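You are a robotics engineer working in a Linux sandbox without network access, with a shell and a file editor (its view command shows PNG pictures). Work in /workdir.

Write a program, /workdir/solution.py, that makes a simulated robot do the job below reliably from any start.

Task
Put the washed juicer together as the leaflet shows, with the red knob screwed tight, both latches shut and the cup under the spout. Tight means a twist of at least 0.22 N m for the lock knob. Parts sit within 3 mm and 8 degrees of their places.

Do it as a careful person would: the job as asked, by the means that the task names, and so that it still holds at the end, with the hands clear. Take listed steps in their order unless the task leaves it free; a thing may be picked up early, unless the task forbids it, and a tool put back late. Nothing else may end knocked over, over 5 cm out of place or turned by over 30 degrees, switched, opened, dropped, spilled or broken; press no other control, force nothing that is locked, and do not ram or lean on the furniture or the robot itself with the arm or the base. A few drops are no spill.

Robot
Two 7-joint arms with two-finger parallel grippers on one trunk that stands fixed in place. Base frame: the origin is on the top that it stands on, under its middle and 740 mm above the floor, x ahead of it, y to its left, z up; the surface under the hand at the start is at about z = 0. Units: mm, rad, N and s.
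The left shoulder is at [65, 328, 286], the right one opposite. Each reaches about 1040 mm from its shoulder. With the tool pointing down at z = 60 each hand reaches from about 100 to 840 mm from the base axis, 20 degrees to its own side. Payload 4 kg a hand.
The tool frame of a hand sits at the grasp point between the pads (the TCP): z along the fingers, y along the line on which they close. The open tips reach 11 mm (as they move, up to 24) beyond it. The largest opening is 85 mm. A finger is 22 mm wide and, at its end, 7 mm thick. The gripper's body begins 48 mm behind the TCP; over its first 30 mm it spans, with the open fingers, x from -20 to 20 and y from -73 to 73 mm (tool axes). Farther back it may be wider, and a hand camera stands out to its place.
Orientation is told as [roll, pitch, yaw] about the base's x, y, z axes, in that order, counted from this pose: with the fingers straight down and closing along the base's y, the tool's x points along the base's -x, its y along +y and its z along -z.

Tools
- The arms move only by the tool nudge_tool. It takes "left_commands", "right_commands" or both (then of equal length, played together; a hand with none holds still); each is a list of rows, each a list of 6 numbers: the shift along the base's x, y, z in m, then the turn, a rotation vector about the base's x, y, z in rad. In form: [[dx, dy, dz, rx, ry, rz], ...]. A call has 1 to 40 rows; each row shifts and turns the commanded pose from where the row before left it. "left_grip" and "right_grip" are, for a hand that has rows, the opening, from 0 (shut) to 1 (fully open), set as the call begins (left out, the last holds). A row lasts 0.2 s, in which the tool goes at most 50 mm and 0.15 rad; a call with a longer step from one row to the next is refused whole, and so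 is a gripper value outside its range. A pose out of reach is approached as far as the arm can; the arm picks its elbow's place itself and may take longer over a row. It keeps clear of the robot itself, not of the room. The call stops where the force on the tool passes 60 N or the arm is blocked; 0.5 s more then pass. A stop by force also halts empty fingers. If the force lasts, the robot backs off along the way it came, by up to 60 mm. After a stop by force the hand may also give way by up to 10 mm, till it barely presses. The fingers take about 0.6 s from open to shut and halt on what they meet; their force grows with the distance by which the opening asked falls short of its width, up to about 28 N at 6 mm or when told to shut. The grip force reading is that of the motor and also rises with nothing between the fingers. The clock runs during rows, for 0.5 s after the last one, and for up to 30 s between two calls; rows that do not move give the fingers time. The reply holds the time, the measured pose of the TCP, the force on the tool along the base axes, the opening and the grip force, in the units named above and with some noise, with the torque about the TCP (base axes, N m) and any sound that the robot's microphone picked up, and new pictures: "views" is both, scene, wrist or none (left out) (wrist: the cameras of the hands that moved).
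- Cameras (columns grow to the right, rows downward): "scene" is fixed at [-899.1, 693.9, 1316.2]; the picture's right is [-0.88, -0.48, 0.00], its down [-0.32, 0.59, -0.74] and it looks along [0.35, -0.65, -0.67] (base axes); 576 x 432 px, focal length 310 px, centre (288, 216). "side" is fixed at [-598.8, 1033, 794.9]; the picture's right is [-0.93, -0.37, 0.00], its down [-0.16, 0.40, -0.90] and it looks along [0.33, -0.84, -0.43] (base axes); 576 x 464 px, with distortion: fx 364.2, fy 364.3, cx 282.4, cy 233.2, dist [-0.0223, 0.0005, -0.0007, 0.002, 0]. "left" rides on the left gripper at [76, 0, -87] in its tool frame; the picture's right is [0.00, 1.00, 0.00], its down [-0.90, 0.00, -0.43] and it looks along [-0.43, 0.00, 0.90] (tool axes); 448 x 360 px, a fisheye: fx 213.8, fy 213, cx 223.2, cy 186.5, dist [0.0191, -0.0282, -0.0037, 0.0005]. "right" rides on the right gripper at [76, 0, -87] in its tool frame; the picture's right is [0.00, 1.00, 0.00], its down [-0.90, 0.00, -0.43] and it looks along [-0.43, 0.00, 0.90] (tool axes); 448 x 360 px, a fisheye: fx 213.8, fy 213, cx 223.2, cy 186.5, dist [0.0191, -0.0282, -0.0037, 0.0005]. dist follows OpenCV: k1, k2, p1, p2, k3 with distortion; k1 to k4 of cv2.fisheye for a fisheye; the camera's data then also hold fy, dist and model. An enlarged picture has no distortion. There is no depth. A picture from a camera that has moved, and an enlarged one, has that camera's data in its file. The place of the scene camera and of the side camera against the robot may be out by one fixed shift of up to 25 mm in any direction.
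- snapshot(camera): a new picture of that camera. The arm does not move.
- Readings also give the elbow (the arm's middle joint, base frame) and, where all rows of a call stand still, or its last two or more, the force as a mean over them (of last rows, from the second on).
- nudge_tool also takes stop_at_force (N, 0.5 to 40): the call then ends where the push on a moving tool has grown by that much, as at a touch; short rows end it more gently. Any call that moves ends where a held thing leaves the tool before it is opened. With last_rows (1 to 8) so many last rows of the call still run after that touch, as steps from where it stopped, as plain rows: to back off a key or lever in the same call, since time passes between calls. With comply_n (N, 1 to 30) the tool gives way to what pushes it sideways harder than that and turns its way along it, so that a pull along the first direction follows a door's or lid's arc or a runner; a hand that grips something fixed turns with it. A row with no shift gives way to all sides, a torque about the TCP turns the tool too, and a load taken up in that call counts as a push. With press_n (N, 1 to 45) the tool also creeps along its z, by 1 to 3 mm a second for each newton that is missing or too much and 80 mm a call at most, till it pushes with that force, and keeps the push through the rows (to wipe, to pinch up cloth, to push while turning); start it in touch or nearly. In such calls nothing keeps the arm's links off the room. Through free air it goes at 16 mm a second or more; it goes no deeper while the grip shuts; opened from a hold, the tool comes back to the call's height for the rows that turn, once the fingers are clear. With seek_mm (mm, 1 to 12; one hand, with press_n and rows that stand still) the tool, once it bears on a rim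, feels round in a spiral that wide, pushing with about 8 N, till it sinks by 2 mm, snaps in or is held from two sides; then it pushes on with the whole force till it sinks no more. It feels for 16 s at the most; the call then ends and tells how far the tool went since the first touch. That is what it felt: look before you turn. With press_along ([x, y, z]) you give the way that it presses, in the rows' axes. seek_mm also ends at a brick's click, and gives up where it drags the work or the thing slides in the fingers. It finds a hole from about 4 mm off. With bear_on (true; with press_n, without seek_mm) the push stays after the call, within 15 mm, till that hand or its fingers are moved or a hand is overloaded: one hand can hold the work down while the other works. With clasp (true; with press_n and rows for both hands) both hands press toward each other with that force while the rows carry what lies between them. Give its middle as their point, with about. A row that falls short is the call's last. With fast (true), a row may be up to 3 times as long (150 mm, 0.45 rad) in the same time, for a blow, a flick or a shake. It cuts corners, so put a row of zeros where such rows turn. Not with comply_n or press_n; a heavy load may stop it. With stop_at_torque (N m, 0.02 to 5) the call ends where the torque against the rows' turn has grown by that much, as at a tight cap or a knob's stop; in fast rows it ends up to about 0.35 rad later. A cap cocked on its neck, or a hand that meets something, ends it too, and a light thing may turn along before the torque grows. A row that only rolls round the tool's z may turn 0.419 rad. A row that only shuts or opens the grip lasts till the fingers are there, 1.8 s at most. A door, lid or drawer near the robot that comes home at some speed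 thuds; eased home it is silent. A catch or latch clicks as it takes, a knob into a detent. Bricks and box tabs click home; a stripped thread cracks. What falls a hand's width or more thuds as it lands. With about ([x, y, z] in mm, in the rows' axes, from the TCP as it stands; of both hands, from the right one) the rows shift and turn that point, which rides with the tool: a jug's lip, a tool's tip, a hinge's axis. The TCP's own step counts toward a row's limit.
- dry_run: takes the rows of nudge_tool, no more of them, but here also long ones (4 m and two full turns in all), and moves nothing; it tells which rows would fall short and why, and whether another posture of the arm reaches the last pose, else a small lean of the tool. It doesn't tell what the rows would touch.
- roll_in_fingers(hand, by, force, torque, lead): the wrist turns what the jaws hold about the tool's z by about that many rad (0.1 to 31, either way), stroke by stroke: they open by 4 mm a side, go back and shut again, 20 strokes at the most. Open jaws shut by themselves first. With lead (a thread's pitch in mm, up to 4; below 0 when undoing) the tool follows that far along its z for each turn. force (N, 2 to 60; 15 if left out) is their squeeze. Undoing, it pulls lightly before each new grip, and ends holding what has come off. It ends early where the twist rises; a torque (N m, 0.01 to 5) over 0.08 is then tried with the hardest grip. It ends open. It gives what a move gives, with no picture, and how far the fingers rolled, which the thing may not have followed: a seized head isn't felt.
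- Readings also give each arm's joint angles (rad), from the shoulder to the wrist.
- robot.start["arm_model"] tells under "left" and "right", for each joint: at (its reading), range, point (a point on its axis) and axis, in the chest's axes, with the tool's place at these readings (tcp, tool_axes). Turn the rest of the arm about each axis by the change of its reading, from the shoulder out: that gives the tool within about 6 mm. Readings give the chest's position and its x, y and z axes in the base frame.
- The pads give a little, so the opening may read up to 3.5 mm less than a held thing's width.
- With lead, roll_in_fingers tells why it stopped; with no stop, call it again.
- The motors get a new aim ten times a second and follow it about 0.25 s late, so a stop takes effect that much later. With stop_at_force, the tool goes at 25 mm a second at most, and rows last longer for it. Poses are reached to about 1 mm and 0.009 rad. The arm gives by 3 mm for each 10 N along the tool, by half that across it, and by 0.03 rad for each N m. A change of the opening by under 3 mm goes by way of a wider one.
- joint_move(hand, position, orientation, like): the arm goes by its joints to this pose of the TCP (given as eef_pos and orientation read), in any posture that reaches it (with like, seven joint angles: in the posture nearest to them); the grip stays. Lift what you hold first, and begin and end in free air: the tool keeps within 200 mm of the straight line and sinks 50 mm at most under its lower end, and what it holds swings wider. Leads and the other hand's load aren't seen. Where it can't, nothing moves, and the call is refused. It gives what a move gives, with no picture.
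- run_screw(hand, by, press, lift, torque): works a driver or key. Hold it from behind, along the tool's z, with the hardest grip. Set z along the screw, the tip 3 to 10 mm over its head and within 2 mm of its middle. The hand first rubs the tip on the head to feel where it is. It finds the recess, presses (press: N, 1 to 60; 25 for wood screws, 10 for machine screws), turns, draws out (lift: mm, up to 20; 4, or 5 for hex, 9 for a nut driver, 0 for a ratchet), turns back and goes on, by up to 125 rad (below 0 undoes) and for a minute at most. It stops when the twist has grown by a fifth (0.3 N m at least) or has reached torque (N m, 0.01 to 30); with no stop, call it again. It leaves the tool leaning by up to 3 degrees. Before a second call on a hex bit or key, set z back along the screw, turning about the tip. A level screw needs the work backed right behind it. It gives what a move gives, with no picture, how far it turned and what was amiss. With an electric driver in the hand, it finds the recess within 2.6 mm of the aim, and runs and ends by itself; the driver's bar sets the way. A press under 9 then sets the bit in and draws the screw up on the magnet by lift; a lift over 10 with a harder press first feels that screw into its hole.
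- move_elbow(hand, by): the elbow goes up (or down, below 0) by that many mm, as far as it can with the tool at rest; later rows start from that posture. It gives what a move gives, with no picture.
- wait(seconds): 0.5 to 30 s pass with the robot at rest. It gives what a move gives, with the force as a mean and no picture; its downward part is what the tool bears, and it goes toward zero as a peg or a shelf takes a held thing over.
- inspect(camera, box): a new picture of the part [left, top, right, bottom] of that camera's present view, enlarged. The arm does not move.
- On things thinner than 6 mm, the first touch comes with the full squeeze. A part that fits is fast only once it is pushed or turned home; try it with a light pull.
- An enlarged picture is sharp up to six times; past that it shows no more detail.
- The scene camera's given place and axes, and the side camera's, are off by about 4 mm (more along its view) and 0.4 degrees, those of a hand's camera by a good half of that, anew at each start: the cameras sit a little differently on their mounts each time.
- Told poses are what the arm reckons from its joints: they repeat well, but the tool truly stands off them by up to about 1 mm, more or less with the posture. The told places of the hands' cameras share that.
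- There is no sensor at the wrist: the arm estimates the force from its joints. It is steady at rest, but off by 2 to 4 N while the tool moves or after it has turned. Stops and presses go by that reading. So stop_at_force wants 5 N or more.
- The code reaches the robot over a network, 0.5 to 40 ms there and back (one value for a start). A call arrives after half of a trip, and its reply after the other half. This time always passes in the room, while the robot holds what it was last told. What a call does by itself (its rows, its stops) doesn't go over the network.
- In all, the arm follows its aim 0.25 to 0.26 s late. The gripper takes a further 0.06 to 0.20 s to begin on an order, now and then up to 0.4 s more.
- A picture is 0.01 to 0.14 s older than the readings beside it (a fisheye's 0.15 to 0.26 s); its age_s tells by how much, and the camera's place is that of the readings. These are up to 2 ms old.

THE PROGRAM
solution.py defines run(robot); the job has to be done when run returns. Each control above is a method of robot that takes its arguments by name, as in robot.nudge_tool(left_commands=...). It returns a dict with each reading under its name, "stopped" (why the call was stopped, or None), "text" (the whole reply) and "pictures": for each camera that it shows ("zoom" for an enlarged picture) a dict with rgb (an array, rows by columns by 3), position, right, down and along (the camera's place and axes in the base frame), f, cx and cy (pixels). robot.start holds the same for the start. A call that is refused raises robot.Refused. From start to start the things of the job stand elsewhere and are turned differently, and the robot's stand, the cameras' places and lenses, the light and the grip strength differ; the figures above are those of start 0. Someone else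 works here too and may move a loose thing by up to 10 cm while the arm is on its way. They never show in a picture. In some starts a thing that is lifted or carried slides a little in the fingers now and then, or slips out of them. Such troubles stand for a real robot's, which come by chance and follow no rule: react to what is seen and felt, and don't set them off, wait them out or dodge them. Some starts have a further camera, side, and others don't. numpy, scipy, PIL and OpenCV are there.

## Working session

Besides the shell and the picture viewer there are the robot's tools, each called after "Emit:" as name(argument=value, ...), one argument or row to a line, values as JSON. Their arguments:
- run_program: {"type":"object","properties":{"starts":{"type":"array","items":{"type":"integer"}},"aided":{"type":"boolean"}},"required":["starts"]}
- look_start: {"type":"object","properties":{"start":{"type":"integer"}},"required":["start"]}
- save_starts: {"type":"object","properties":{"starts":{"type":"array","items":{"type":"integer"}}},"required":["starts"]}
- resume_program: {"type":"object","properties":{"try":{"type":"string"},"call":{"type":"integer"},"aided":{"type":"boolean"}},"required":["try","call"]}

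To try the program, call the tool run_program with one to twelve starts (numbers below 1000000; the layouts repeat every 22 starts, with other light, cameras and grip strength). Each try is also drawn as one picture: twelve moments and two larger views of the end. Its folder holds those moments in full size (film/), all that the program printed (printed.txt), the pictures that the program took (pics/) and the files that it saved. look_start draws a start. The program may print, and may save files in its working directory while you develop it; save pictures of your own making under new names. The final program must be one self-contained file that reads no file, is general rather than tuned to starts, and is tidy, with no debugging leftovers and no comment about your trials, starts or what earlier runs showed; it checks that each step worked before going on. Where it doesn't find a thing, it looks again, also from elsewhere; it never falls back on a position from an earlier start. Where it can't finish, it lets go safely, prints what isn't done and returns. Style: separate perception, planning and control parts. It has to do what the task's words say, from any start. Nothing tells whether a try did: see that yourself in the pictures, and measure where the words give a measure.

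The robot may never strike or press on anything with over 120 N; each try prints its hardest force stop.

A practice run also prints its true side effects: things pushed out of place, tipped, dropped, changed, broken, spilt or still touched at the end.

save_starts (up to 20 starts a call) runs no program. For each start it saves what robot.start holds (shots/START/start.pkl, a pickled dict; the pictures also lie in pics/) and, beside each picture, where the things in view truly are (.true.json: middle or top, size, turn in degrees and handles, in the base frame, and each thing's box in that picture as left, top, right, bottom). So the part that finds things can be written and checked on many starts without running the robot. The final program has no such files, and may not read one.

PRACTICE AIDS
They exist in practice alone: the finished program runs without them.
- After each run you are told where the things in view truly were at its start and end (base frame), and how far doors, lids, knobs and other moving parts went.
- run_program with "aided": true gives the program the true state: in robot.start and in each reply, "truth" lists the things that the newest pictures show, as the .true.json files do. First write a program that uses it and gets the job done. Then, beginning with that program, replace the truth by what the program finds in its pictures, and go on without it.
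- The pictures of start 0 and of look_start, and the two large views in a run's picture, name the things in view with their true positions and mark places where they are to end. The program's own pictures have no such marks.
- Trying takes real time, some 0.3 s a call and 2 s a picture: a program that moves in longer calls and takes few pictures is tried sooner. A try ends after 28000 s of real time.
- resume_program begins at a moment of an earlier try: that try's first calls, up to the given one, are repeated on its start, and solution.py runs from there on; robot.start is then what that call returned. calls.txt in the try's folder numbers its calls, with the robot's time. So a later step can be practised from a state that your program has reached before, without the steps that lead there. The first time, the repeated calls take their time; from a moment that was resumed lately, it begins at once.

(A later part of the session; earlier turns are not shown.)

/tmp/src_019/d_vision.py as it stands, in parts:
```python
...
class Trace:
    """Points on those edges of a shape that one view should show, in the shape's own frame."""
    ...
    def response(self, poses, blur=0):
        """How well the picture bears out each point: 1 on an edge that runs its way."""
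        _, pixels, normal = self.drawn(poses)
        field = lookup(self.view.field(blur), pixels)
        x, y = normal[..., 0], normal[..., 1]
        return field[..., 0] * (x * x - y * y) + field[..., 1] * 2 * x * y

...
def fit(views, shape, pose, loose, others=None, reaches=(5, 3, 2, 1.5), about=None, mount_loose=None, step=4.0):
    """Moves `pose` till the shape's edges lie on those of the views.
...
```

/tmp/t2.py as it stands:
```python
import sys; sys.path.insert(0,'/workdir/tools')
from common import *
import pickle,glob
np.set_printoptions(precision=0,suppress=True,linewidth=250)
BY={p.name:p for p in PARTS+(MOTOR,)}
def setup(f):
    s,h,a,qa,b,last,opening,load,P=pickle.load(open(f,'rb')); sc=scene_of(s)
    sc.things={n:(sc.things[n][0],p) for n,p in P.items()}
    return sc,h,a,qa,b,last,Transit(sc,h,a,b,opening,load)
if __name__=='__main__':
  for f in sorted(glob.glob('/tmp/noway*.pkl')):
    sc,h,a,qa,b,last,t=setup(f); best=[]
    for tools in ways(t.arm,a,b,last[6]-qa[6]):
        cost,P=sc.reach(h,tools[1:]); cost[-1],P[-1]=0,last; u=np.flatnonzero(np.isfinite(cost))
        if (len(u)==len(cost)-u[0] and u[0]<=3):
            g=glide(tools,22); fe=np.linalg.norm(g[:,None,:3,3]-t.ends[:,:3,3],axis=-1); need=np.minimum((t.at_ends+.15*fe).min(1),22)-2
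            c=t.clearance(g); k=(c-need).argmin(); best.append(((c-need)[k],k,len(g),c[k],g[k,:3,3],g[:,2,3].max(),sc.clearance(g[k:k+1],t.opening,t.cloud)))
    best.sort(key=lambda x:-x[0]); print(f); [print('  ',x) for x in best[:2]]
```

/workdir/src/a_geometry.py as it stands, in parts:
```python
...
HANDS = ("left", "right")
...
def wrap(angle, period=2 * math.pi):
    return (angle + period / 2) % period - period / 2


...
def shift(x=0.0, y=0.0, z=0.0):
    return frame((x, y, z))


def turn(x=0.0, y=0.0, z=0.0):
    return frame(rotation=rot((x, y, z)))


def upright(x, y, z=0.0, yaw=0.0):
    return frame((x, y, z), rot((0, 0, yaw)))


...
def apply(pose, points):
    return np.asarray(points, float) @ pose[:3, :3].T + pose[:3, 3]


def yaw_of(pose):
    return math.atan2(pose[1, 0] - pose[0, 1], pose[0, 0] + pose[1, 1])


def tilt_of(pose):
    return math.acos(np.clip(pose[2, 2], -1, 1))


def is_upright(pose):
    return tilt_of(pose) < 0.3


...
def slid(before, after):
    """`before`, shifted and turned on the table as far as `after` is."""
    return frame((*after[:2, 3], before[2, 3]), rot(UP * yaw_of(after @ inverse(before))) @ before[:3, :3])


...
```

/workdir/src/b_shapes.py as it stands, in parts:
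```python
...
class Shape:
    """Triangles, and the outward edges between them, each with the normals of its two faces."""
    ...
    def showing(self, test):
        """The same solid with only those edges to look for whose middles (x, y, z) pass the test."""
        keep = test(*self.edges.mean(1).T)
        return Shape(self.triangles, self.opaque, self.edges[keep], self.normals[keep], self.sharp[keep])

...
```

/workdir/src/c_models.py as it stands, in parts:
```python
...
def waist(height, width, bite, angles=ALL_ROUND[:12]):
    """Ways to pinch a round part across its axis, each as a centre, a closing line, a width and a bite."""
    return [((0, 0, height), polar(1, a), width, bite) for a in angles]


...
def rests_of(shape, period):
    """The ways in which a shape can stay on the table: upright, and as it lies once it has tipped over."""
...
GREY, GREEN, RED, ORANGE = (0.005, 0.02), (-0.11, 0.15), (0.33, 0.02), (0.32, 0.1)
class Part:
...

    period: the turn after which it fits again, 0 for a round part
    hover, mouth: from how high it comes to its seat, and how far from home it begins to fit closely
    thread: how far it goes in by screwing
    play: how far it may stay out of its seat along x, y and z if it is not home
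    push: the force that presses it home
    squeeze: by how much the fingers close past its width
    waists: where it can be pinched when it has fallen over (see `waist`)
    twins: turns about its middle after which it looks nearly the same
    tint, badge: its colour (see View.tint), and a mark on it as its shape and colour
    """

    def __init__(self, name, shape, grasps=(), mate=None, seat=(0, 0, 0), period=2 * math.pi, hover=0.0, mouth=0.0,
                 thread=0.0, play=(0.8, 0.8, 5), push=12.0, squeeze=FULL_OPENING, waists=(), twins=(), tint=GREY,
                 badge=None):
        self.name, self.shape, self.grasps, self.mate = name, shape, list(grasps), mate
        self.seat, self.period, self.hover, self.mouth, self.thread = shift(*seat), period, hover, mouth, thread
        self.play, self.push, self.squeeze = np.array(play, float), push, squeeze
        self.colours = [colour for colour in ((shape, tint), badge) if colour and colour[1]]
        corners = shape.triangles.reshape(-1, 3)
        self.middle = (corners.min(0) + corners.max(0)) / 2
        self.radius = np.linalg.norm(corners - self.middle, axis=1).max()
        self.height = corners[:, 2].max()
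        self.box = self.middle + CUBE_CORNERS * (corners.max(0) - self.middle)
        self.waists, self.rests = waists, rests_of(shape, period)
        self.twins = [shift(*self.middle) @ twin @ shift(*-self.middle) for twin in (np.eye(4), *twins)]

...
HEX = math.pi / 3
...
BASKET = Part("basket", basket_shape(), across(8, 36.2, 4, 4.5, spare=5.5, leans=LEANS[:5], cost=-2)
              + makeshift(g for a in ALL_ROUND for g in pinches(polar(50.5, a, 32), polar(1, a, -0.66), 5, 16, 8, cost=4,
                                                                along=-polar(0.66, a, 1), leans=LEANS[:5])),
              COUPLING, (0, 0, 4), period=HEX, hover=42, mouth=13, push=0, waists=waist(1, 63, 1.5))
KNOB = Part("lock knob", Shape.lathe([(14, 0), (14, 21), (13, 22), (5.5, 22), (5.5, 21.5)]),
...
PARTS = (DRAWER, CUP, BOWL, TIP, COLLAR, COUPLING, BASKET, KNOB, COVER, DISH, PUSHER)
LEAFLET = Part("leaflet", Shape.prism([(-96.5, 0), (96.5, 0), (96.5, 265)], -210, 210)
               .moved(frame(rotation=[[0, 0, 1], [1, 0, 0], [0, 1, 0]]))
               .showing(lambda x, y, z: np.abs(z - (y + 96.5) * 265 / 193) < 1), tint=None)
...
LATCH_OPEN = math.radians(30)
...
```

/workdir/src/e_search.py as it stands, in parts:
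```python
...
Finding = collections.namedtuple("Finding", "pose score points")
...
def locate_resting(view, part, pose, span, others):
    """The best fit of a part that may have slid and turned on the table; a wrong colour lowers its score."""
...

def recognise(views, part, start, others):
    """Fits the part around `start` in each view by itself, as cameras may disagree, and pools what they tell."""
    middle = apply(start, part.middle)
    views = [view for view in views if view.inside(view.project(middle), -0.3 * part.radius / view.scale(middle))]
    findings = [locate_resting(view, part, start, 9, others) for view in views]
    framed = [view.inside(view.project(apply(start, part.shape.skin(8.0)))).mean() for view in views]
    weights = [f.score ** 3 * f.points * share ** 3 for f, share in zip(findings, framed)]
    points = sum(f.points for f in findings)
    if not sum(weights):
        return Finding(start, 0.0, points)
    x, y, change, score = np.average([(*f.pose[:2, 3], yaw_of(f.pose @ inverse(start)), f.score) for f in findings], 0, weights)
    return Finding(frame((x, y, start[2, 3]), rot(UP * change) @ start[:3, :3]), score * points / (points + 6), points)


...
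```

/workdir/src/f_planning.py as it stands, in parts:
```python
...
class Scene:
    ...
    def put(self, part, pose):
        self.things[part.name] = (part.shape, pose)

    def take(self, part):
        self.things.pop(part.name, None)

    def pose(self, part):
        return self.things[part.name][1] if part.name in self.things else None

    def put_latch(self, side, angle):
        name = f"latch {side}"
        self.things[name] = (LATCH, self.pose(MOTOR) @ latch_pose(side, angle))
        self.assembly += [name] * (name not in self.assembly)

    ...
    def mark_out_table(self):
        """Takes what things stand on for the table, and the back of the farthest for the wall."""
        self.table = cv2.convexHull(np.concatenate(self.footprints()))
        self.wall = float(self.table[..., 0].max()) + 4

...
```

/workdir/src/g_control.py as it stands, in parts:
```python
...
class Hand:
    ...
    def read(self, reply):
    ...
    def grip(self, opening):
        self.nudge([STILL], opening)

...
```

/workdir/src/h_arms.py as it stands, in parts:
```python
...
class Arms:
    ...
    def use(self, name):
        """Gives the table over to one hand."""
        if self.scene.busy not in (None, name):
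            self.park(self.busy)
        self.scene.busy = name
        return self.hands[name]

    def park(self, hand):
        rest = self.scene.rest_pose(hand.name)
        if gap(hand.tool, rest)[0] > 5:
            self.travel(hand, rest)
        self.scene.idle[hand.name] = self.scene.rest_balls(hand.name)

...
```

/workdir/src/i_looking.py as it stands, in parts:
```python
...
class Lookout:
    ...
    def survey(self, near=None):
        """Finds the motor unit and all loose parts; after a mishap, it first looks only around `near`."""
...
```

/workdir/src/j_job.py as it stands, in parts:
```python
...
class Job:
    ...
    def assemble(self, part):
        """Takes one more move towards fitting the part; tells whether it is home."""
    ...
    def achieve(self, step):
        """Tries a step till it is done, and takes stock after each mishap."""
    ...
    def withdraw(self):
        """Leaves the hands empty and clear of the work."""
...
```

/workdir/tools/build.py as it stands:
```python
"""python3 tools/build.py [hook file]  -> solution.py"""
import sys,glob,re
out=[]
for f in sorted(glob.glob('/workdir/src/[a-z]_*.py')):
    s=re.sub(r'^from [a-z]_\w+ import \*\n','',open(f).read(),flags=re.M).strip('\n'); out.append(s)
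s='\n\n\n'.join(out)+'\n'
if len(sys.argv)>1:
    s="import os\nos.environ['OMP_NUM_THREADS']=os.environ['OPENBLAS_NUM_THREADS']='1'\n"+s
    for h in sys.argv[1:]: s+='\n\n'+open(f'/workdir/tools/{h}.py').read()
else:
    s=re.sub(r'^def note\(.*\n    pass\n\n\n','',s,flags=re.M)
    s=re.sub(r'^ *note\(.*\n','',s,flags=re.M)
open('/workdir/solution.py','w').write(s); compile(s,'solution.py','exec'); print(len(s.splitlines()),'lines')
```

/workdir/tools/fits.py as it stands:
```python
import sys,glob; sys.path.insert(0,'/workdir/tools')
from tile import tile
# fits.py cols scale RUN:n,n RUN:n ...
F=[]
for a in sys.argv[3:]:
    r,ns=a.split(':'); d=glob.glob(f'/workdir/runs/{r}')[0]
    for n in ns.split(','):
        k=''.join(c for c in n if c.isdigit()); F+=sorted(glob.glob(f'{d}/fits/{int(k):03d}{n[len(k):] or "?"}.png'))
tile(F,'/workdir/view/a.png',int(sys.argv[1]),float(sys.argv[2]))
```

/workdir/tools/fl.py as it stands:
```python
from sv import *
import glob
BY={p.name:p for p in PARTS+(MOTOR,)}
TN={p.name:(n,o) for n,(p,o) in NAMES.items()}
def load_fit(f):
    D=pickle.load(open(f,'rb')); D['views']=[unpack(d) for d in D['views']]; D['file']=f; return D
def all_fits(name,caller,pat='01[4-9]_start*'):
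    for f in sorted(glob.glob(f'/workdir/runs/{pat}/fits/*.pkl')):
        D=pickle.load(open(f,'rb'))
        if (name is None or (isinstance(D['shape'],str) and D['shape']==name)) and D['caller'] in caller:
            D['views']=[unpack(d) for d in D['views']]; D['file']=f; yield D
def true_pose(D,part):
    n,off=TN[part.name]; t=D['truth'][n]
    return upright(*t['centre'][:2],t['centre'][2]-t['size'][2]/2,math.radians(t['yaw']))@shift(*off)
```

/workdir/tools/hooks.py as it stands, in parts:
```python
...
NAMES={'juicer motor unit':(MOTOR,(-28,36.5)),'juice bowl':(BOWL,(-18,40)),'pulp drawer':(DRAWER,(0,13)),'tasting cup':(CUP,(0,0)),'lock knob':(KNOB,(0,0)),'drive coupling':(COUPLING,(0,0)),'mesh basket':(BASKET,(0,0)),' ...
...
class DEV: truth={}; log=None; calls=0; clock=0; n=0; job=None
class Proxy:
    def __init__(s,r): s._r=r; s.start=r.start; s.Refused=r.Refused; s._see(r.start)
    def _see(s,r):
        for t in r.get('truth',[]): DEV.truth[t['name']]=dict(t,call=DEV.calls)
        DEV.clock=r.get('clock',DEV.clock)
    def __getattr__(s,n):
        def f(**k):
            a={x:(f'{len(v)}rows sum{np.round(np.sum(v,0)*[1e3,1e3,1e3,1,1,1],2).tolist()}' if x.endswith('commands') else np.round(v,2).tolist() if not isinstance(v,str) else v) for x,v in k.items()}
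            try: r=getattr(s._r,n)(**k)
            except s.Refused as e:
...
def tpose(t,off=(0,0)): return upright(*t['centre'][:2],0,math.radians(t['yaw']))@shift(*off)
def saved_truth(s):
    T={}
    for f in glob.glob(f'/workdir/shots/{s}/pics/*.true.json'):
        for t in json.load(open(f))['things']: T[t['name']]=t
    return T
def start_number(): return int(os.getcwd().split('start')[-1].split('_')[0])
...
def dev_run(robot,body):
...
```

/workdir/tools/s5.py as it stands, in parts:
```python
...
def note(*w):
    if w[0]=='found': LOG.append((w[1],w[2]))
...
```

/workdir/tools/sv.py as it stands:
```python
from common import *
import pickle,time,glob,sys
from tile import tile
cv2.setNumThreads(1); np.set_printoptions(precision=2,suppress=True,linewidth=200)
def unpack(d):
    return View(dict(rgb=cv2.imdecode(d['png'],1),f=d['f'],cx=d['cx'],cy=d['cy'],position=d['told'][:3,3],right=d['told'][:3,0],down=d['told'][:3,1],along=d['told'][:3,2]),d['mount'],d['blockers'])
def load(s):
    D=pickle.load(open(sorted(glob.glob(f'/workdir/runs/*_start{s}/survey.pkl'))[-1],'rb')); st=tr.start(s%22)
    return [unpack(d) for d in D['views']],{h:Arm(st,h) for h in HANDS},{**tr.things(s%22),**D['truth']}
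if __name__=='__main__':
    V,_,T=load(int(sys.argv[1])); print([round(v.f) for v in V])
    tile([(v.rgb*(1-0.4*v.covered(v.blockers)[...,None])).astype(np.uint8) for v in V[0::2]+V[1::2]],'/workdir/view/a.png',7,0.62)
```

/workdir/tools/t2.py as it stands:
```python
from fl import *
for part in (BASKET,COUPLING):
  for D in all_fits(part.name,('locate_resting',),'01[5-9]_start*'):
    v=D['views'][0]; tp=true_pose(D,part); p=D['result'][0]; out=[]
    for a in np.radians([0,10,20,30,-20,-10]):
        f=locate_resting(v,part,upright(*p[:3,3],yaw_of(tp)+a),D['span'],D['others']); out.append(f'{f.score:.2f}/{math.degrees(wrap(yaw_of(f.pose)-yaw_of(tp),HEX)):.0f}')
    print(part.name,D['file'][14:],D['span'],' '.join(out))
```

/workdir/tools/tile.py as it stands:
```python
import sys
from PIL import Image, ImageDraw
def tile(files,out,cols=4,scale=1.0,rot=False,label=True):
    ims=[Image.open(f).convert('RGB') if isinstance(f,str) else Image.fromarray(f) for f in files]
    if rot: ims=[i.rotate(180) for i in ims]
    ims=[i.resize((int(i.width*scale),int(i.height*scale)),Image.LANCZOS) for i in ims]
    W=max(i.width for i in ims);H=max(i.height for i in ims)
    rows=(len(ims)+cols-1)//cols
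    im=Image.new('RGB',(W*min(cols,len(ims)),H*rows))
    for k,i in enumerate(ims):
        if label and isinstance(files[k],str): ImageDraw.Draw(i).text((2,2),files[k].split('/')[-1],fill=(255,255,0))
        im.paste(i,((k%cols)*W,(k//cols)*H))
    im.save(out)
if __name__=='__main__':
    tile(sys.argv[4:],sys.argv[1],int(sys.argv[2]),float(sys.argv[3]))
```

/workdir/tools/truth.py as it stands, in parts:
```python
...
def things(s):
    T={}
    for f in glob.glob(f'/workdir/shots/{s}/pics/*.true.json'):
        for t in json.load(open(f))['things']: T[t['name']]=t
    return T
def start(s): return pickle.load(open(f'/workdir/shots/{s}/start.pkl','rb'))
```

```bash
cd /workdir/tools; export OMP_NUM_THREADS=1 OPENBLAS_NUM_THREADS=1; sed -i "s/('locate_resting',)/('locate_resting','locate')/; s/^    v=D/    if D['loose'] is None or D['loose'][0]!=5: continue\n    v=D/" t2.py; timeout 500 python3 t2.py | cut -c1-150
```

```text
basket 015_start22/fits/047.pkl 14 0.93/-0 0.93/-0 0.90/7 0.86/22 0.92/-4 0.92/-1
basket 015_start22/fits/048.pkl 6 0.95/-0 0.95/-0 0.90/14 0.88/30 0.88/-23 0.91/-7
basket 015_start23/fits/049.pkl 14 0.84/-0 0.84/-0 0.84/2 0.77/24 0.78/-15 0.82/-6
basket 015_start23/fits/050.pkl 6 0.79/-0 0.76/6 0.74/22 0.72/30 0.74/-23 0.77/-7
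basket 015_start25/fits/057.pkl 14 0.86/-0 0.84/6 0.84/6 0.84/-8 0.84/-7 0.84/-7
basket 015_start25/fits/058.pkl 6 0.93/-0 0.92/5 0.85/15 0.85/30 0.87/-15 0.90/-7
basket 015_start30/fits/052.pkl 14 0.90/0 0.88/7 0.90/0 0.85/15 0.83/-22 0.91/-0
basket 015_start30/fits/053.pkl 6 0.91/4 0.92/0 0.84/15 0.84/-30 0.85/-15 0.93/-0
basket 015_start33/fits/047.pkl 14 0.90/0 0.90/0 0.88/5 0.83/-27 0.90/0 0.85/-7
basket 015_start33/fits/048.pkl 6 0.95/0 0.95/0 0.91/8 0.87/-30 0.88/-15 0.95/0
basket 015_start36/fits/060.pkl 14 0.90/-1 0.89/4 0.87/6 0.82/22 0.84/-23 0.86/-8
basket 015_start36/fits/061.pkl 6 0.92/-1 0.89/5 0.86/14 0.86/29 0.86/-15 0.90/-7
coupling 015_start22/fits/040.pkl 14 0.94/0 0.94/0 0.94/0 0.94/0 0.94/0 0.94/0
coupling 015_start22/fits/041.pkl 6 0.90/0 0.90/0 0.90/0 0.90/0 0.90/0 0.90/0
coupling 015_start23/fits/042.pkl 14 0.78/0 0.78/0 0.78/0 0.78/0 0.78/0 0.78/0
coupling 015_start23/fits/043.pkl 6 0.73/0 0.73/0 0.73/0 0.73/0 0.73/0 0.73/0
coupling 015_start25/fits/050.pkl 14 0.86/-1 0.86/-1 0.86/-1 0.86/-1 0.87/-1 0.87/-1
coupling 015_start25/fits/051.pkl 6 0.93/-1 0.93/-1 0.93/-1 0.94/-1 0.93/-1 0.93/-1
coupling 015_start30/fits/045.pkl 14 0.90/-0 0.90/-0 0.90/-0 0.90/-0 0.90/-0 0.90/-0
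coupling 015_start30/fits/046.pkl 6 0.91/-0 0.90/-0 0.90/-0 0.90/-0 0.90/-0 0.90/-0
coupling 015_start33/fits/040.pkl 14 0.91/-0 0.91/-0 0.91/-0 0.92/-0 0.91/-0 0.91/-0
coupling 015_start33/fits/041.pkl 6 0.86/-0 0.85/-0 0.86/-0 0.85/-0 0.86/-0 0.86/-0
coupling 015_start36/fits/053.pkl 14 0.85/-1 0.85/-1 0.85/-1 0.85/-1 0.85/-1 0.85/-1
coupling 015_start36/fits/054.pkl 6 0.88/-1 0.88/-1 0.88/-1 0.88/-1 0.88/-1 0.88/-1
```

```bash
cd /workdir/tools; export OMP_NUM_THREADS=1 OPENBLAS_NUM_THREADS=1; cat > /tmp/e1.py <<'E'
import sys; sys.path.insert(0,'/workdir/tools'); from ed import sub
sub('c','''    twins: turns about its middle after which it looks nearly the same
''','''    twins: turns about its middle after which it looks nearly the same
    key: the few edges that tell how it is turned, if it looks round otherwise (see `Shape.showing`)
''')
sub('c','''waists=(), twins=(), tint=GREY,
                 badge=None):''','''waists=(), twins=(), key=None,
                 tint=GREY, badge=None):''')
sub('c','''        self.waists, self.rests = waists, rests_of(shape, period)
''','''        self.waists, self.rests, self.key = waists, rests_of(shape, period), key and shape.showing(key)
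''')
sub('c','''hover=42, mouth=13, push=0, waists=waist(1, 63, 1.5))''','''hover=42, mouth=13, push=0, waists=waist(1, 63, 1.5),
              key=lambda x, y, z: np.hypot(x, y) < 16)''')
sub('e','''def recognise(views''','''def keyed(view, part, pose, others):
    """The pose, turned about the part's axis to where the view bears out its key."""
    if part.key is None:
        return pose
    poses = [pose @ turn(z=angle) for angle in np.linspace(-part.period / 2, part.period / 2, 21)]
    best = max(poses, key=lambda option: Trace(view, part.key, option, others, 2.0).response(option, 1.0).sum())
    return fit([view], part.key, best, (0, 0, 0, 0, 0, 0.05), others, (3, 2))


def recognise(views''')
E
python3 /tmp/e1.py; cat > t2.py <<'E'
from fl import *
for part in (BASKET,):
  for D in all_fits(part.name,('locate_resting','locate'),'01[4-9]_start*'):
    if D['loose'] is None or D['loose'][0]!=5: continue
    v=D['views'][0]; tp=true_pose(D,part); p=D['result'][0]; out=[]
    for a in np.radians([0,10,20,30,-20,-10]):
        f=locate_resting(v,part,upright(*p[:3,3],yaw_of(tp)+a),D['span'],D['others']); q=keyed(v,part,f.pose,D['others']); out.append(f'{math.degrees(wrap(yaw_of(f.pose)-yaw_of(tp),HEX)):.0f}>{math.degrees(wrap(yaw_of(q)-yaw_of(tp),HEX)):.1f}')
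    print(part.name,D['file'][14:],D['span'],' '.join(out))
E
timeout 500 python3 t2.py | cut -c1-150
```

```text
basket 014_start0/fits/070.pkl 14 -1>-0.9 1>-0.6 14>-1.0 29>-0.9 -23>-1.2 -1>-1.0
basket 014_start0/fits/071.pkl 6 -1>-0.9 6>-0.6 14>-0.8 29>-0.9 -23>-1.2 -7>-1.0
basket 014_start19/fits/065.pkl 14 0>0.3 5>0.6 1>0.4 23>0.6 -8>0.5 -14>0.4
basket 014_start19/fits/066.pkl 6 0>0.6 1>0.7 15>0.6 -30>0.6 -22>0.9 0>0.6
basket 015_start22/fits/047.pkl 14 -0>-0.1 -0>-0.1 7>0.1 22>0.2 -4>-0.4 -1>-0.2
basket 015_start22/fits/048.pkl 6 -0>-0.4 -0>-0.4 14>-0.5 30>-0.4 -23>-0.8 -7>-0.7
basket 015_start23/fits/049.pkl 14 -0>-0.3 -0>-0.3 2>-0.4 24>-0.1 -15>-0.3 -6>-0.3
basket 015_start23/fits/050.pkl 6 -0>-0.3 6>-0.4 22>-1.0 30>-0.3 -23>-0.9 -7>-0.6
basket 015_start25/fits/057.pkl 14 -0>0.1 6>0.3 6>0.3 -8>-0.4 -7>-0.2 -7>-0.2
basket 015_start25/fits/058.pkl 6 -0>-0.1 5>-0.4 15>-0.2 30>-0.2 -15>-0.1 -7>-0.4
basket 015_start30/fits/052.pkl 14 0>0.1 7>0.4 0>0.2 15>0.1 -22>0.5 -0>0.0
basket 015_start30/fits/053.pkl 6 4>0.2 0>0.0 15>-0.0 -30>-0.0 -15>-0.0 -0>-0.1
basket 015_start33/fits/047.pkl 14 0>0.3 0>0.3 5>0.1 -27>0.2 0>0.3 -7>0.8
basket 015_start33/fits/048.pkl 6 0>0.4 0>0.4 8>0.7 -30>0.3 -15>0.4 0>0.3
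basket 015_start36/fits/060.pkl 14 -1>-0.4 4>-0.8 6>-1.1 22>-1.0 -23>-0.9 -8>-0.9
basket 015_start36/fits/061.pkl 6 -1>-1.0 5>-1.0 14>-1.1 29>-1.0 -15>-0.9 -7>-1.0
```

```bash
cd /workdir/tools; export OMP_NUM_THREADS=1 OPENBLAS_NUM_THREADS=1; cat > t2.py <<'E'
from fl import *
for part in (BASKET,):
  for D in all_fits(part.name,('locate_held',),'01[4-9]_start*'):
    v=D['views'][0]; tp=true_pose(D,part); p=D['result'][0]; out=[]
    q=keyed(v,part,p,None); out.append(f'{math.degrees(wrap(yaw_of(p)-yaw_of(tp),HEX)):.1f}>{math.degrees(wrap(yaw_of(q)-yaw_of(tp),HEX)):.1f}')
    print(part.name,D['file'][14:],f"{D['result'][1]:.2f}",' '.join(out))
E
timeout 500 python3 t2.py | cut -c1-150
```

```text
basket 015_start22/fits/049.pkl 0.27 9.3>-27.1
basket 015_start22/fits/050.pkl 0.26 13.6>19.3
basket 015_start22/fits/051.pkl 0.28 13.9>-16.3
basket 015_start22/fits/052.pkl 0.29 16.0>-22.7
basket 015_start22/fits/053.pkl 0.27 14.5>-18.6
basket 015_start22/fits/054.pkl 0.28 10.2>1.6
basket 015_start22/fits/055.pkl 0.27 16.6>16.5
basket 015_start22/fits/056.pkl 0.25 16.1>18.6
basket 015_start22/fits/057.pkl 0.28 16.8>19.9
basket 015_start23/fits/051.pkl 0.79 -0.3>-0.2
basket 015_start23/fits/052.pkl 0.87 0.0>-0.0
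basket 015_start25/fits/059.pkl 0.91 -0.7>-0.9
basket 015_start25/fits/060.pkl 0.92 -0.3>-0.0
basket 015_start30/fits/054.pkl 0.63 0.7>0.4
basket 015_start30/fits/055.pkl 0.86 0.3>0.3
basket 015_start33/fits/049.pkl 0.94 0.4>0.2
basket 015_start33/fits/050.pkl 0.92 0.4>0.3
basket 015_start36/fits/062.pkl 0.91 -0.4>-0.5
basket 015_start36/fits/063.pkl 0.91 -0.7>-0.8
```

```bash
cd /workdir; cat > /tmp/e2.py <<'E'
import sys; sys.path.insert(0,'/workdir/tools'); from ed import sub
sub('i','''        scene.put(part, slid(pose, found.pose))
        return shift(z=found''','''        scene.put(part, slid(pose, keyed(view, part, found.pose, others)))
        return shift(z=found''')
sub('e','''    if part.key is None:
        return pose
''','''    if part.key is None or not is_upright(pose):
        return pose
''')
sub('j','''        finally:
            leaving.grip(opening)
''','''        finally:
            leaving.load = None
            leaving.grip(opening)
''')
sub('j','''            giver.load, leaving, opening = None, giver, meeting.release
''','''            leaving, opening = giver, meeting.release
''')
E
python3 /tmp/e2.py; cat > tools/x4.py <<'E'
def resumed(job):
    """after a resume: find things with fallen rests enabled, then right the fallen ones"""
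    sc,lo,arms=job.scene,job.lookout,job.arms
    T=saved_truth(start_number()%22)
    for name in HANDS: arms.park(arms.use(name))
    for n,t in T.items():
        if n in NAMES: sc.put(NAMES[n][0],tpose(t,NAMES[n][1]))
        elif 'leaflet' in n: sc.things[n]=(LEAFLET.shape,tpose(t))
    for s in (1,-1): sc.put_latch(s,LATCH_OPEN)
    sc.mark_out_table()
    for p in PARTS: sc.take(p)
    try: lo.survey()
    except Lost as e: note('LOST',e)
    for n,(p,o) in NAMES.items():
        t=DEV.truth.get(n)
        note('STATE',p,t and t['centre'],t and t['tilt'],None if sc.pose(p) is None else (apply(sc.pose(p),p.middle),round(math.degrees(tilt_of(sc.pose(p))))))
    for p in PARTS:
        if sc.pose(p) is None: sc.assembly.append(p.name); sc.put(p,shift(5000))
    for p in PARTS:
        if p.name in sc.assembly or is_upright(sc.pose(p)): continue
        def step():
            if not is_upright(sc.pose(p)): job.assemble(p)
            return is_upright(sc.pose(p))
        try: job.achieve(step); note('RIGHTED',p,Finding(sc.pose(p),0,0))
        except Lost as e: note('LOST',p,e)
    job.withdraw()
TRIES_PER_STEP=4
def run(robot): dev_run(robot,resumed)
E
python3 tools/build.py hooks x4; sed -n 55,62p runs/020_start50/calls.txt | cut -c1-200; grep -v "^      \." runs/020_start50/log.txt | head -30 | cut -c1-200
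```

```text
2585 lines
55 116.4 s inspect
56 117.7 s nudge_tool
57 120.0 s nudge_tool
58 120.8 s nudge_tool
59 121.9 s nudge_tool
60 124.0 s nudge_tool
61 125.1 s nudge_tool
62 126.5 s nudge_tool
[37 t48 c12] found motor unit #0 at[ 400.13 -372.7     0.  ] s0.80 n1289 err[-2.22  0.46  0.  ] yaw-0.8 tilt0.0/0 age0
[37 t48 c16] found bowl #0 at[ 290.53 -683.55    0.  ] s0.78 n1469 err[-2.2   0.66 -0.5 ] yaw0.2 tilt0.0/0 age0
[37 t48 c25] leaflet #0 at[ 631.55 -604.6     0.  ] s0.89 n312 
[37 t48 c25] leaflet #0 at[645.18 405.01   0.  ] s0.93 n265 
[37 t48 c26] leaflet #0 at[  587.17 -1125.36     0.  ] s0.80 n176 
[37 t48 c29] found feed dish #0 at[ 364.06 -170.75    0.  ] s0.81 n445 err[-1.94  2.25  0.  ] yaw0.0 tilt0.0/0 age0
[37 t48 c30] found basket #0 at[ 572.99 -134.85    0.  ] s0.73 n504 err[-3.01  1.15  0.  ] yaw5.6 tilt0.0/0 age0
[37 t48 c32] found cover #0 at[344.38  49.45   0.  ] s0.70 n766 err[-2.64  2.23  0.  ] yaw0.3 tilt0.0/0 age0
[37 t48 c37] found pulp drawer #0 at[  93.96 -652.98    0.  ] s0.69 n527 err[-2.43  1.85 -0.  ] yaw-0.5 tilt0.0/0 age0
[37 t48 c38] found seal collar #0 at[ 222.79 -162.47    0.  ] s0.86 n249 err[-1.21  2.53 -0.5 ] yaw0.0 tilt0.0/0 age0
[37 t48 c38] found cup #0 at[ 105.07 -440.49    0.  ] s0.82 n341 err[-1.93  1.51  0.  ] yaw0.0 tilt0.0/0 age0
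[37 t48 c41] found pusher #0 at[150.61  63.29   0.  ] s0.74 n367 err[-0.39  2.29  0.  ] yaw0.0 tilt0.0/0 age0
[37 t48 c42] found lock knob #0 at[ 192.95 -418.1     0.  ] s0.78 n127 err[-2.05  1.9   0.  ] yaw0.0 tilt0.0/0 age0
[37 t48 c43] found coupling #0 at[ 163.27 -263.12    0.  ] s0.72 n182 err[-0.73  2.88  0.  ] yaw3.4 tilt0.0/0 age0
[37 t48 c44] found spout tip #0 at[ 526.98 -294.46    0.  ] s0.82 n56 err[-2.02 -0.46 -0.5 ] yaw0.4 tilt0.0/0 age0
[49 t101 c59] calibrated right motor unit #1 at[ 402.54 -373.11    0.04] s0.86 n0 err[0.18 0.09 0.06] yaw-0.8 tilt0.0/0 age0 [-1.02  1.29 -0.75] [ 0.18 -0.1  -0.04]
[52 t114 c59] revisit cover #1 at[347.57  46.21   0.  ] s0.74 n234 err[ 0.56 -0.79  0.  ] yaw0.6 tilt0.0/0 age0
[53 t114 c59] sight pusher #2 at[151.97  61.7    0.2 ] s0.70 n577 err[0.8  0.29 0.19] yaw0.0 tilt0.6/0 age0
[55 t116 c60] sight pusher #3 at[152.51  61.47   0.42] s0.59 n599 err[1.27 0.03 0.42] yaw0.0 tilt0.7/0 age0
[59 t122 c60] shut 28.200 28 25.600
[60 t124 c60] MISHAP the pusher slipped out of the fingers
[73 t145 c61] revisit seal collar #3 at[ 222.28 -161.53    0.  ] s0.80 n146 err[-1.72  3.47 -0.5 ] yaw0.0 tilt0.0/0 age0
[73 t145 c61] revisit coupling #3 at[ 163.28 -261.87    0.  ] s0.76 n113 err[-0.72  4.13 -0.  ] yaw3.3 tilt0.0/0 age0
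[73 t145 c61] revisit basket #3 at[ 571.87 -133.38    0.  ] s0.72 n291 err[-4.13  2.62 -0.  ] yaw-0.3 tilt0.0/0 age0
[73 t145 c62] revisit cover #3 at[344.53  49.35   0.  ] s0.68 n791 err[-2.49  2.11  0.  ] yaw0.2 tilt0.0/0 age0
[73 t145 c62] revisit feed dish #3 at[ 363.61 -170.24    0.  ] s0.82 n269 err[-2.39  2.76  0.  ] yaw0.0 tilt0.0/0 age0
[73 t145 c65] found pusher None
[109 t192 c67] revisit pulp drawer #3 at[  95.58 -653.63    0.  ] s0.69 n527 err[-0.8  1.2 -0. ] yaw-0.5 tilt0.0/0 age0
[109 t192 c67] revisit cup #3 at[ 106.72 -441.18    0.  ] s0.80 n339 err[-0.28  0.82  0.  ] yaw0.0 tilt0.0/0 age0
[109 t192 c68] revisit bowl #3 at[ 292.63 -684.24    0.  ] s0.78 n1475 err[-0.1  -0.01 -0.5 ] yaw0.2 tilt0.0/0 age0
```

Emit:
resume_program(
  try="020_start50",
  call=60,
  aided=true,
)

```text
start 50: the program ran to its end; ended at 124 s after 0 calls; force stops 0; side effects: none; picture: runs/021_start50/film.png
truly, at the start (base frame, mm): juicer motor unit middle [365.0, -400.0, 72.0], turned -91.0 degrees; pulp drawer middle [91.0, -643.0, 39.0], turned -155.0 degrees; juice bowl middle [336.0, -677.0, 23.0], turned 75.0 degrees; seal collar middle [224.0, -165.0, 8.0], turned 110.0 degrees; drive coupling middle [164.0, -266.0, 8.0], turned 98.0 degrees; mesh basket middle [576.0, -136.0, 19.0], turned 67.0 degrees; juicer cover middle [387.0, 46.0, 40.0], turned 88.0 degrees; feed dish middle [366.0, -173.0, 15.0], turned 129.0 degrees; food pusher middle [151.0, 61.0, 43.0], turned 1.0 degrees; spout tip middle [529.0, -294.0, 13.0], turned -10.0 degrees; tasting cup middle [107.0, -442.0, 40.0], turned -52.0 degrees; lock knob middle [195.0, -420.0, 11.0], turned -5.0 degrees; right lid latch middle [331.0, -488.0, 106.0], turned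 to 30.0 degrees (shut 0.0, open 30.0); left lid latch middle [337.0, -255.0, 106.0], turned to 30.0 degrees (shut 0.0, open 30.0); juicer leaflet middle [632.0, -605.0, 133.0], turned -89.0 degrees
truly, at the end (base frame, mm): juicer motor unit middle [365.0, -400.0, 72.0], turned -91.0 degrees; pulp drawer middle [91.0, -643.0, 39.0], turned -155.0 degrees; juice bowl middle [336.0, -677.0, 23.0], turned 75.0 degrees; seal collar middle [224.0, -165.0, 8.0], turned 110.0 degrees; drive coupling middle [164.0, -266.0, 8.0], turned 98.0 degrees; mesh basket middle [576.0, -136.0, 19.0], turned 67.0 degrees; juicer cover middle [387.0, 46.0, 40.0], turned 88.0 degrees; feed dish middle [366.0, -173.0, 15.0], turned 129.0 degrees; food pusher middle [203.0, 31.0, 28.0], turned 44.0 degrees; spout tip middle [529.0, -294.0, 13.0], turned -10.0 degrees; tasting cup middle [107.0, -442.0, 40.0], turned -52.0 degrees; lock knob middle [195.0, -420.0, 11.0], turned -5.0 degrees; crank middle [249.0, 194.0, 13.0], turned -90.0 degrees; thumb nut middle [195.0, 285.0, 8.0], turned -90.0 degrees; thumb nut middle [195.0, 341.0, 8.0], turned -90.0 degrees; cane trough middle [395.0, 250.0, 12.0], turned -90.0 degrees
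truly, parts that move: right lid latch turns from 0 (shut) to 30 (open) degrees: 30 at the start, 30 to 30 on the way, 30 at the end; left lid latch turns from 0 (shut) to 30 (open) degrees: 30 at the start, 30 to 30 on the way, 30 at the end
EXC KeyError('left')
clock 124 real 0 cpu 3 mem 101
```

```bash
cd /workdir; cat runs/021_start50/log.txt | tail -8 | cut -c1-200; python3 - <<'E'
import re
s=open('tools/hooks.py').read()
s=s.replace("""    def __init__(s,r): s._r=r; s.start=r.start; s.Refused=r.Refused; s._see(r.start)
""","""    def __init__(s,r):
        s._r=r; s.start=dict(r.start); s.Refused=r.Refused; s._see(r.start)
        if 'left' not in (s.start.get('pictures') or {}) or 'right' not in s.start['pictures']:
            s.start['pictures']={h:r.snapshot(camera=h)['pictures'][h] for h in HANDS}
            old=pickle.load(open(f'/workdir/shots/{start_number()%22}/start.pkl','rb'))
            for k in old:
                if k not in s.start: s.start[k]=old[k]; print('lacks',k)
""")
open('tools/hooks.py','w').write(s)
E
python3 tools/build.py hooks x4
```

```text
2591 lines
```

Emit:
resume_program(
  try="020_start50",
  call=60,
  aided=true,
)

```text
start 50: the program ran to its end; ended at 300 s after 87 calls; force stops 0; side effects: none; picture: runs/022_start50/film.png
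truly, at the start (base frame, mm): juicer motor unit middle [365.0, -400.0, 72.0], turned -91.0 degrees; pulp drawer middle [91.0, -643.0, 39.0], turned -155.0 degrees; juice bowl middle [336.0, -677.0, 23.0], turned 75.0 degrees; seal collar middle [224.0, -165.0, 8.0], turned 110.0 degrees; drive coupling middle [164.0, -266.0, 8.0], turned 98.0 degrees; mesh basket middle [576.0, -136.0, 19.0], turned 67.0 degrees; juicer cover middle [387.0, 46.0, 40.0], turned 88.0 degrees; feed dish middle [366.0, -173.0, 15.0], turned 129.0 degrees; food pusher middle [151.0, 61.0, 43.0], turned 1.0 degrees; spout tip middle [529.0, -294.0, 13.0], turned -10.0 degrees; tasting cup middle [107.0, -442.0, 40.0], turned -52.0 degrees; lock knob middle [195.0, -420.0, 11.0], turned -5.0 degrees; right lid latch middle [331.0, -488.0, 106.0], turned to 30.0 degrees (shut 0.0, open 30.0); left lid latch middle [337.0, -255.0, 106.0], turned to 30.0 degrees (shut 0.0, open 30.0); juicer leaflet middle [632.0, -605.0, 133.0], turned -89.0 degrees
truly, at the end (base frame, mm): juicer motor unit middle [365.0, -400.0, 72.0], turned -91.0 degrees; pulp drawer middle [91.0, -643.0, 39.0], turned -155.0 degrees; juice bowl middle [336.0, -677.0, 23.0], turned 75.0 degrees; seal collar middle [224.0, -165.0, 8.0], turned 110.0 degrees; drive coupling middle [164.0, -266.0, 8.0], turned 98.0 degrees; mesh basket middle [576.0, -136.0, 19.0], turned 67.0 degrees; juicer cover middle [387.0, 46.0, 40.0], turned 88.0 degrees; feed dish middle [366.0, -173.0, 15.0], turned 129.0 degrees; food pusher middle [182.0, -17.0, 43.0], turned 14.0 degrees; spout tip middle [529.0, -294.0, 13.0], turned -10.0 degrees; tasting cup middle [107.0, -442.0, 40.0], turned -52.0 degrees; lock knob middle [195.0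, -420.0, 11.0], turned -5.0 degrees; black bearing block middle [202.0, 755.0, 18.0], turned -90.0 degrees; right lid latch middle [331.0, -488.0, 106.0], turned to 30.0 degrees (shut 0.0, open 30.0); bridge bar middle [195.0, 665.0, 8.0], turned 0.0 degrees; white bearing block middle [202.0, 810.0, 26.0], turned -90.0 degrees
truly, parts that move: right lid latch turns from 0 (shut) to 30 (open) degrees: 30 at the start, 30 to 30 on the way, 30 at the end; left lid latch turns from 0 (shut) to 30 (open) degrees: 30 at the start, 30 to 30 on the way, 30 at the end
clock 300 real 395 cpu 172 mem 268
```

```bash
cd /workdir; grep -v "^      \." runs/022_start50/log.txt | grep -v ^TRUTH | cut -c1-200 | tail -60
```

```text
[37 t172 c16] found feed dish #0 at[ 363.93 -170.93    0.  ] s0.80 n444 err[-2.07  2.07  0.  ] yaw0.0 tilt0.0/0 age0 0.000
[37 t172 c22] found feed dish #0 at[ 366.36 -174.58   30.  ] s0.57 n461 err[ 0.36 -1.58  0.  ] yaw0.0 tilt180.0/0 age0 3.142
[37 t172 c23] found basket #0 at[ 572.8  -134.82    0.  ] s0.77 n502 err[-3.2   1.18  0.  ] yaw-11.1 tilt0.0/0 age0 0.000
[37 t172 c31] found basket #0 at[ 588.64 -132.47   38.  ] s0.62 n363 err[12.64  3.53  0.  ] yaw-7.0 tilt180.0/0 age0 3.142
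[37 t172 c33] found cover #0 at[344.5  49.3   0. ] s0.72 n752 err[-2.52  2.05  0.  ] yaw0.2 tilt0.0/0 age0 0.000
[37 t172 c37] found cover - 2.269
[37 t172 c41] found cover - 3.142
[37 t172 c43] found cover - 2.269
[37 t172 c47] found cover - 2.793
[37 t172 c52] found pulp drawer #0 at[  94.13 -652.74    0.  ] s0.67 n527 err[-2.28  2.08 -0.  ] yaw-0.4 tilt0.0/0 age0 0.000
[37 t172 c56] found pulp drawer #0 at[ 129.99 -636.59   39.8 ] s0.62 n448 err[-1.9   2.21  0.8 ] yaw-0.7 tilt90.0/0 age0 1.571
[37 t172 c60] found pulp drawer #0 at[  93.93 -652.86   78.  ] s0.52 n501 err[-2.54  1.93 -0.  ] yaw155.0 tilt180.0/0 age0 3.142
[37 t172 c64] found pulp drawer - 1.571
[37 t172 c69] found pulp drawer #0 at[  58.79 -668.96   39.8 ] s0.64 n433 err[-2.33  2.27  0.8 ] yaw-0.1 tilt90.0/0 age0 1.571
[37 t172 c74] found pulp drawer #0 at[539.72 325.92  27.3 ] s0.52 n432 err[488.68 968.53  -2.06] yaw-115.5 tilt58.0/0 age0 1.012
[37 t172 c79] found pulp drawer - 2.409
[37 t172 c80] found seal collar #0 at[ 222.79 -162.7     0.  ] s0.84 n249 err[-1.21  2.3  -0.5 ] yaw0.0 tilt0.0/0 age0 0.000
[37 t172 c83] found seal collar #0 at[ 224.45 -163.14   15.  ] s0.68 n278 err[ 0.45  1.86 -0.5 ] yaw0.0 tilt180.0/0 age0 3.142
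[37 t172 c83] found cup #0 at[ 105.19 -440.65    0.  ] s0.80 n338 err[-1.81  1.35  0.  ] yaw0.0 tilt0.0/0 age0 0.000
[37 t172 c91] found cup #0 at[572.29 276.78  23.01] s0.61 n222 err[464.2  678.95 -13.5 ] yaw0.0 tilt85.0/0 age0 1.484
[37 t172 c95] found cup - 3.142
[37 t172 c102] found pusher - 0.000
[37 t172 c110] found pusher #0 at[164.82  56.03  21.88] s0.59 n298 err[-1.65  2.96 -0.88] yaw0.0 tilt83.0/82 age0 1.449
[37 t172 c117] found pusher - 3.142
[37 t172 c118] found lock knob #0 at[ 193.18 -418.35    0.  ] s0.82 n127 err[-1.82  1.65  0.  ] yaw0.0 tilt0.0/0 age0 0.000
[37 t172 c123] found lock knob - 1.571
[37 t172 c124] found lock knob #0 at[ 193.67 -418.4    22.  ] s0.80 n68 err[-1.33  1.6   0.  ] yaw0.0 tilt180.0/0 age0 3.142
[37 t172 c130] found coupling #0 at[ 163.4  -264.45    0.  ] s0.65 n177 err[-0.6   1.55  0.  ] yaw4.2 tilt0.0/0 age0 0.000
[37 t172 c135] found coupling #0 at[ 166.38 -264.02   16.  ] s0.58 n109 err[2.38 1.98 0.  ] yaw22.0 tilt180.0/0 age0 3.142
[37 t172 c136] found spout tip #0 at[ 527.1  -294.61    0.  ] s0.83 n54 err[-1.9  -0.61 -0.5 ] yaw1.1 tilt0.0/0 age0 0.000
[37 t172 c140] found spout tip - 1.571
[37 t172 c145] found spout tip #0 at[ 527.02 -294.57   25.21] s0.57 n43 err[-1.98 -0.57 -0.29] yaw10.0 tilt180.0/0 age0 3.142
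[37 t172 c149] found spout tip #0 at[ 529.04 -282.28   12.5 ] s0.56 n55 err[-1.78 -0.65 -0.5 ] yaw-178.4 tilt90.0/0 age0 1.571
[37 t172 c153] found spout tip - 1.571
[37 t172 c157] found spout tip #0 at[ 529.75 -282.63   12.5 ] s0.59 n56 err[-1.86 -0.86 -0.5 ] yaw-2.1 tilt90.0/0 age0 1.571
[37 t172 c157] STATE motor unit [365.0, -400.0, 72.0] 0 (array([ 365.02, -399.5 ,   72.  ]), 0)
[37 t172 c157] STATE bowl [336.0, -677.0, 23.0] 0 (array([ 334.  , -676.28,   22.5 ]), 0)
[37 t172 c157] STATE pulp drawer [91.0, -643.0, 39.0] 0 (array([  88.72, -640.92,   39.  ]), 0)
[37 t172 c157] STATE cup [107.0, -442.0, 40.0] 0 (array([ 105.19, -440.65,   40.33]), 0)
[37 t172 c157] STATE lock knob [195.0, -420.0, 11.0] 0 (array([ 193.18, -418.35,   11.  ]), 0)
[37 t172 c157] STATE coupling [164.0, -266.0, 8.0] 0 (array([ 163.4 , -264.45,    8.  ]), 0)
[37 t172 c157] STATE basket [576.0, -136.0, 19.0] 0 (array([ 572.8 , -134.82,   19.  ]), 0)
[37 t172 c157] STATE pusher [203.0, 31.0, 28.0] 82 (array([201.35,  33.96,  27.12]), 83)
[37 t172 c157] STATE seal collar [224.0, -165.0, 8.0] 0 (array([ 222.79, -162.7 ,    7.5 ]), 0)
[37 t172 c157] STATE feed dish [366.0, -173.0, 15.0] 0 (array([ 363.93, -170.93,   15.  ]), 0)
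[37 t172 c157] STATE spout tip [529.0, -294.0, 13.0] 0 (array([ 527.1 , -294.61,   12.64]), 0)
[37 t172 c157] STATE cover [387.0, 46.0, 40.0] 0 (array([384.48,  48.05,  40.  ]), 0)
[37 t172 c161] plan pusher right 68.400 [ 0.  0. 95.] [-13.95   0.    31.71] [ 0.99 -0.   -0.12] 44.400 [array([ 0.,  0., 70.])] 44 False
[49 t224 c164] calibrated right motor unit #1 at[ 402.31 -372.71   -0.01] s0.86 n0 err[-0.    0.25 -0.06] yaw-0.7 tilt0.1/0 age0 [-1.49  1.56 -0.59] [ 0.3  -0.05 -0.03]
[52 t233 c165] revisit cover #1 at[347.3   46.28   0.  ] s0.72 n132 err[ 0.28 -0.67  0.  ] yaw0.6 tilt0.0/0 age0
[53 t233 c165] sight pusher #2 at[164.97  53.92  20.29] s0.51 n465 err[-1.5   0.91 -2.23] yaw0.0 tilt82.7/82 age0
[55 t235 c166] sight pusher #3 at[169.26  51.73  22.1 ] s0.51 n499 err[ 2.96 -1.29 -1.74] yaw0.0 tilt84.4/82 age0
[58 t240 c166] shut 43.500 44.400 25.700
[60 t242 c167] load pusher #4 at[168.55  52.95 115.03] s0.59 n348 err[ 0.68 -0.56 -1.91] yaw0.0 tilt81.9/82 age0 slid [1.59 0.   2.09] [-0.03 -0.98  0.83] 43.500
[62 t253 c168] load pusher #5 at[491.07 -15.39 401.16] s0.57 n367 err[ 0.81  2.31 -0.78] yaw0.0 tilt54.3/55 age0 slid [ 1.28 -0.44  2.37] [ 0.54 -0.95  0.57] 43.500
[70 t270 c168] shut 28.200 28 25.600
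[75 t279 c170] load pusher #6 at[491.5  -18.45 399.1 ] s0.65 n420 err[ 0.5  -1.2  -0.54] yaw0.0 tilt53.8/55 age0 slid [-1.94  0.47  3.46] [0.74 1.26 0.05] 28.200
[77 t284 c171] load pusher #7 at[178.01 -15.56  65.72] s0.63 n433 err[-0.72  0.41 -5.33] yaw0.0 tilt2.6/2 age0 slid [-5.2   0.98  7.41] [-0.1   3.87  0.14] 28.200
[83 t292 c171] sight pusher #8 at[180.24 -15.5   -1.64] s0.60 n599 err[-1.83  1.8  -1.64] yaw0.0 tilt0.4/0 age0
[83 t292 c171] RIGHTED pusher #8 at[180.24 -15.5    0.  ] s0.00 n0 err[-1.76  1.5   0.  ] yaw0.0 tilt0.0/0 age0
```

View /workdir/runs/022_start50/film.png

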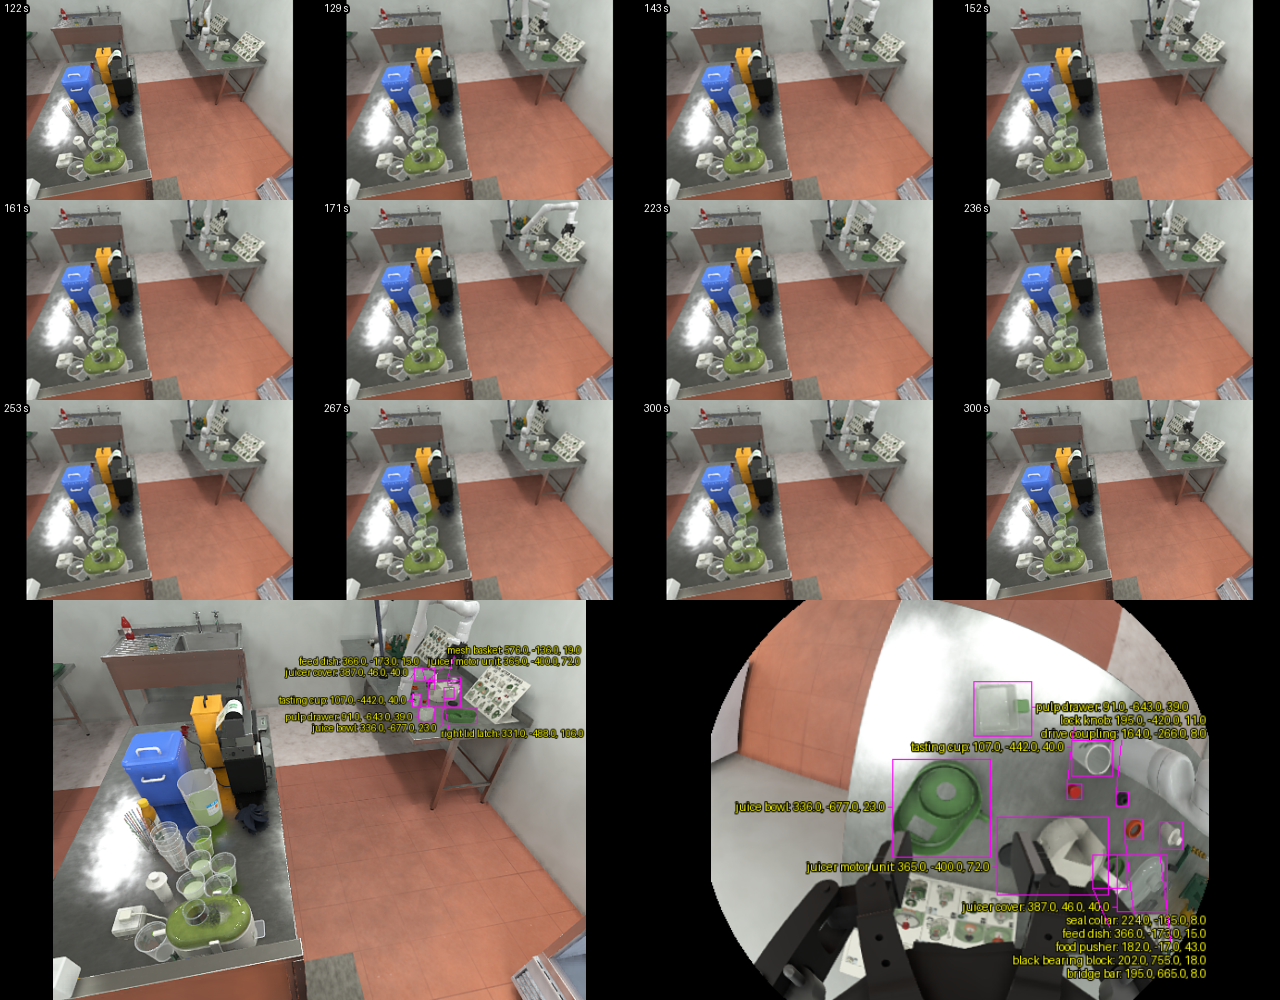

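```bash
cd /workdir; python3 tools/fits.py 4 0.75 022_start50:2,3,4,5,6,7,8
```

```text
(no output)
```

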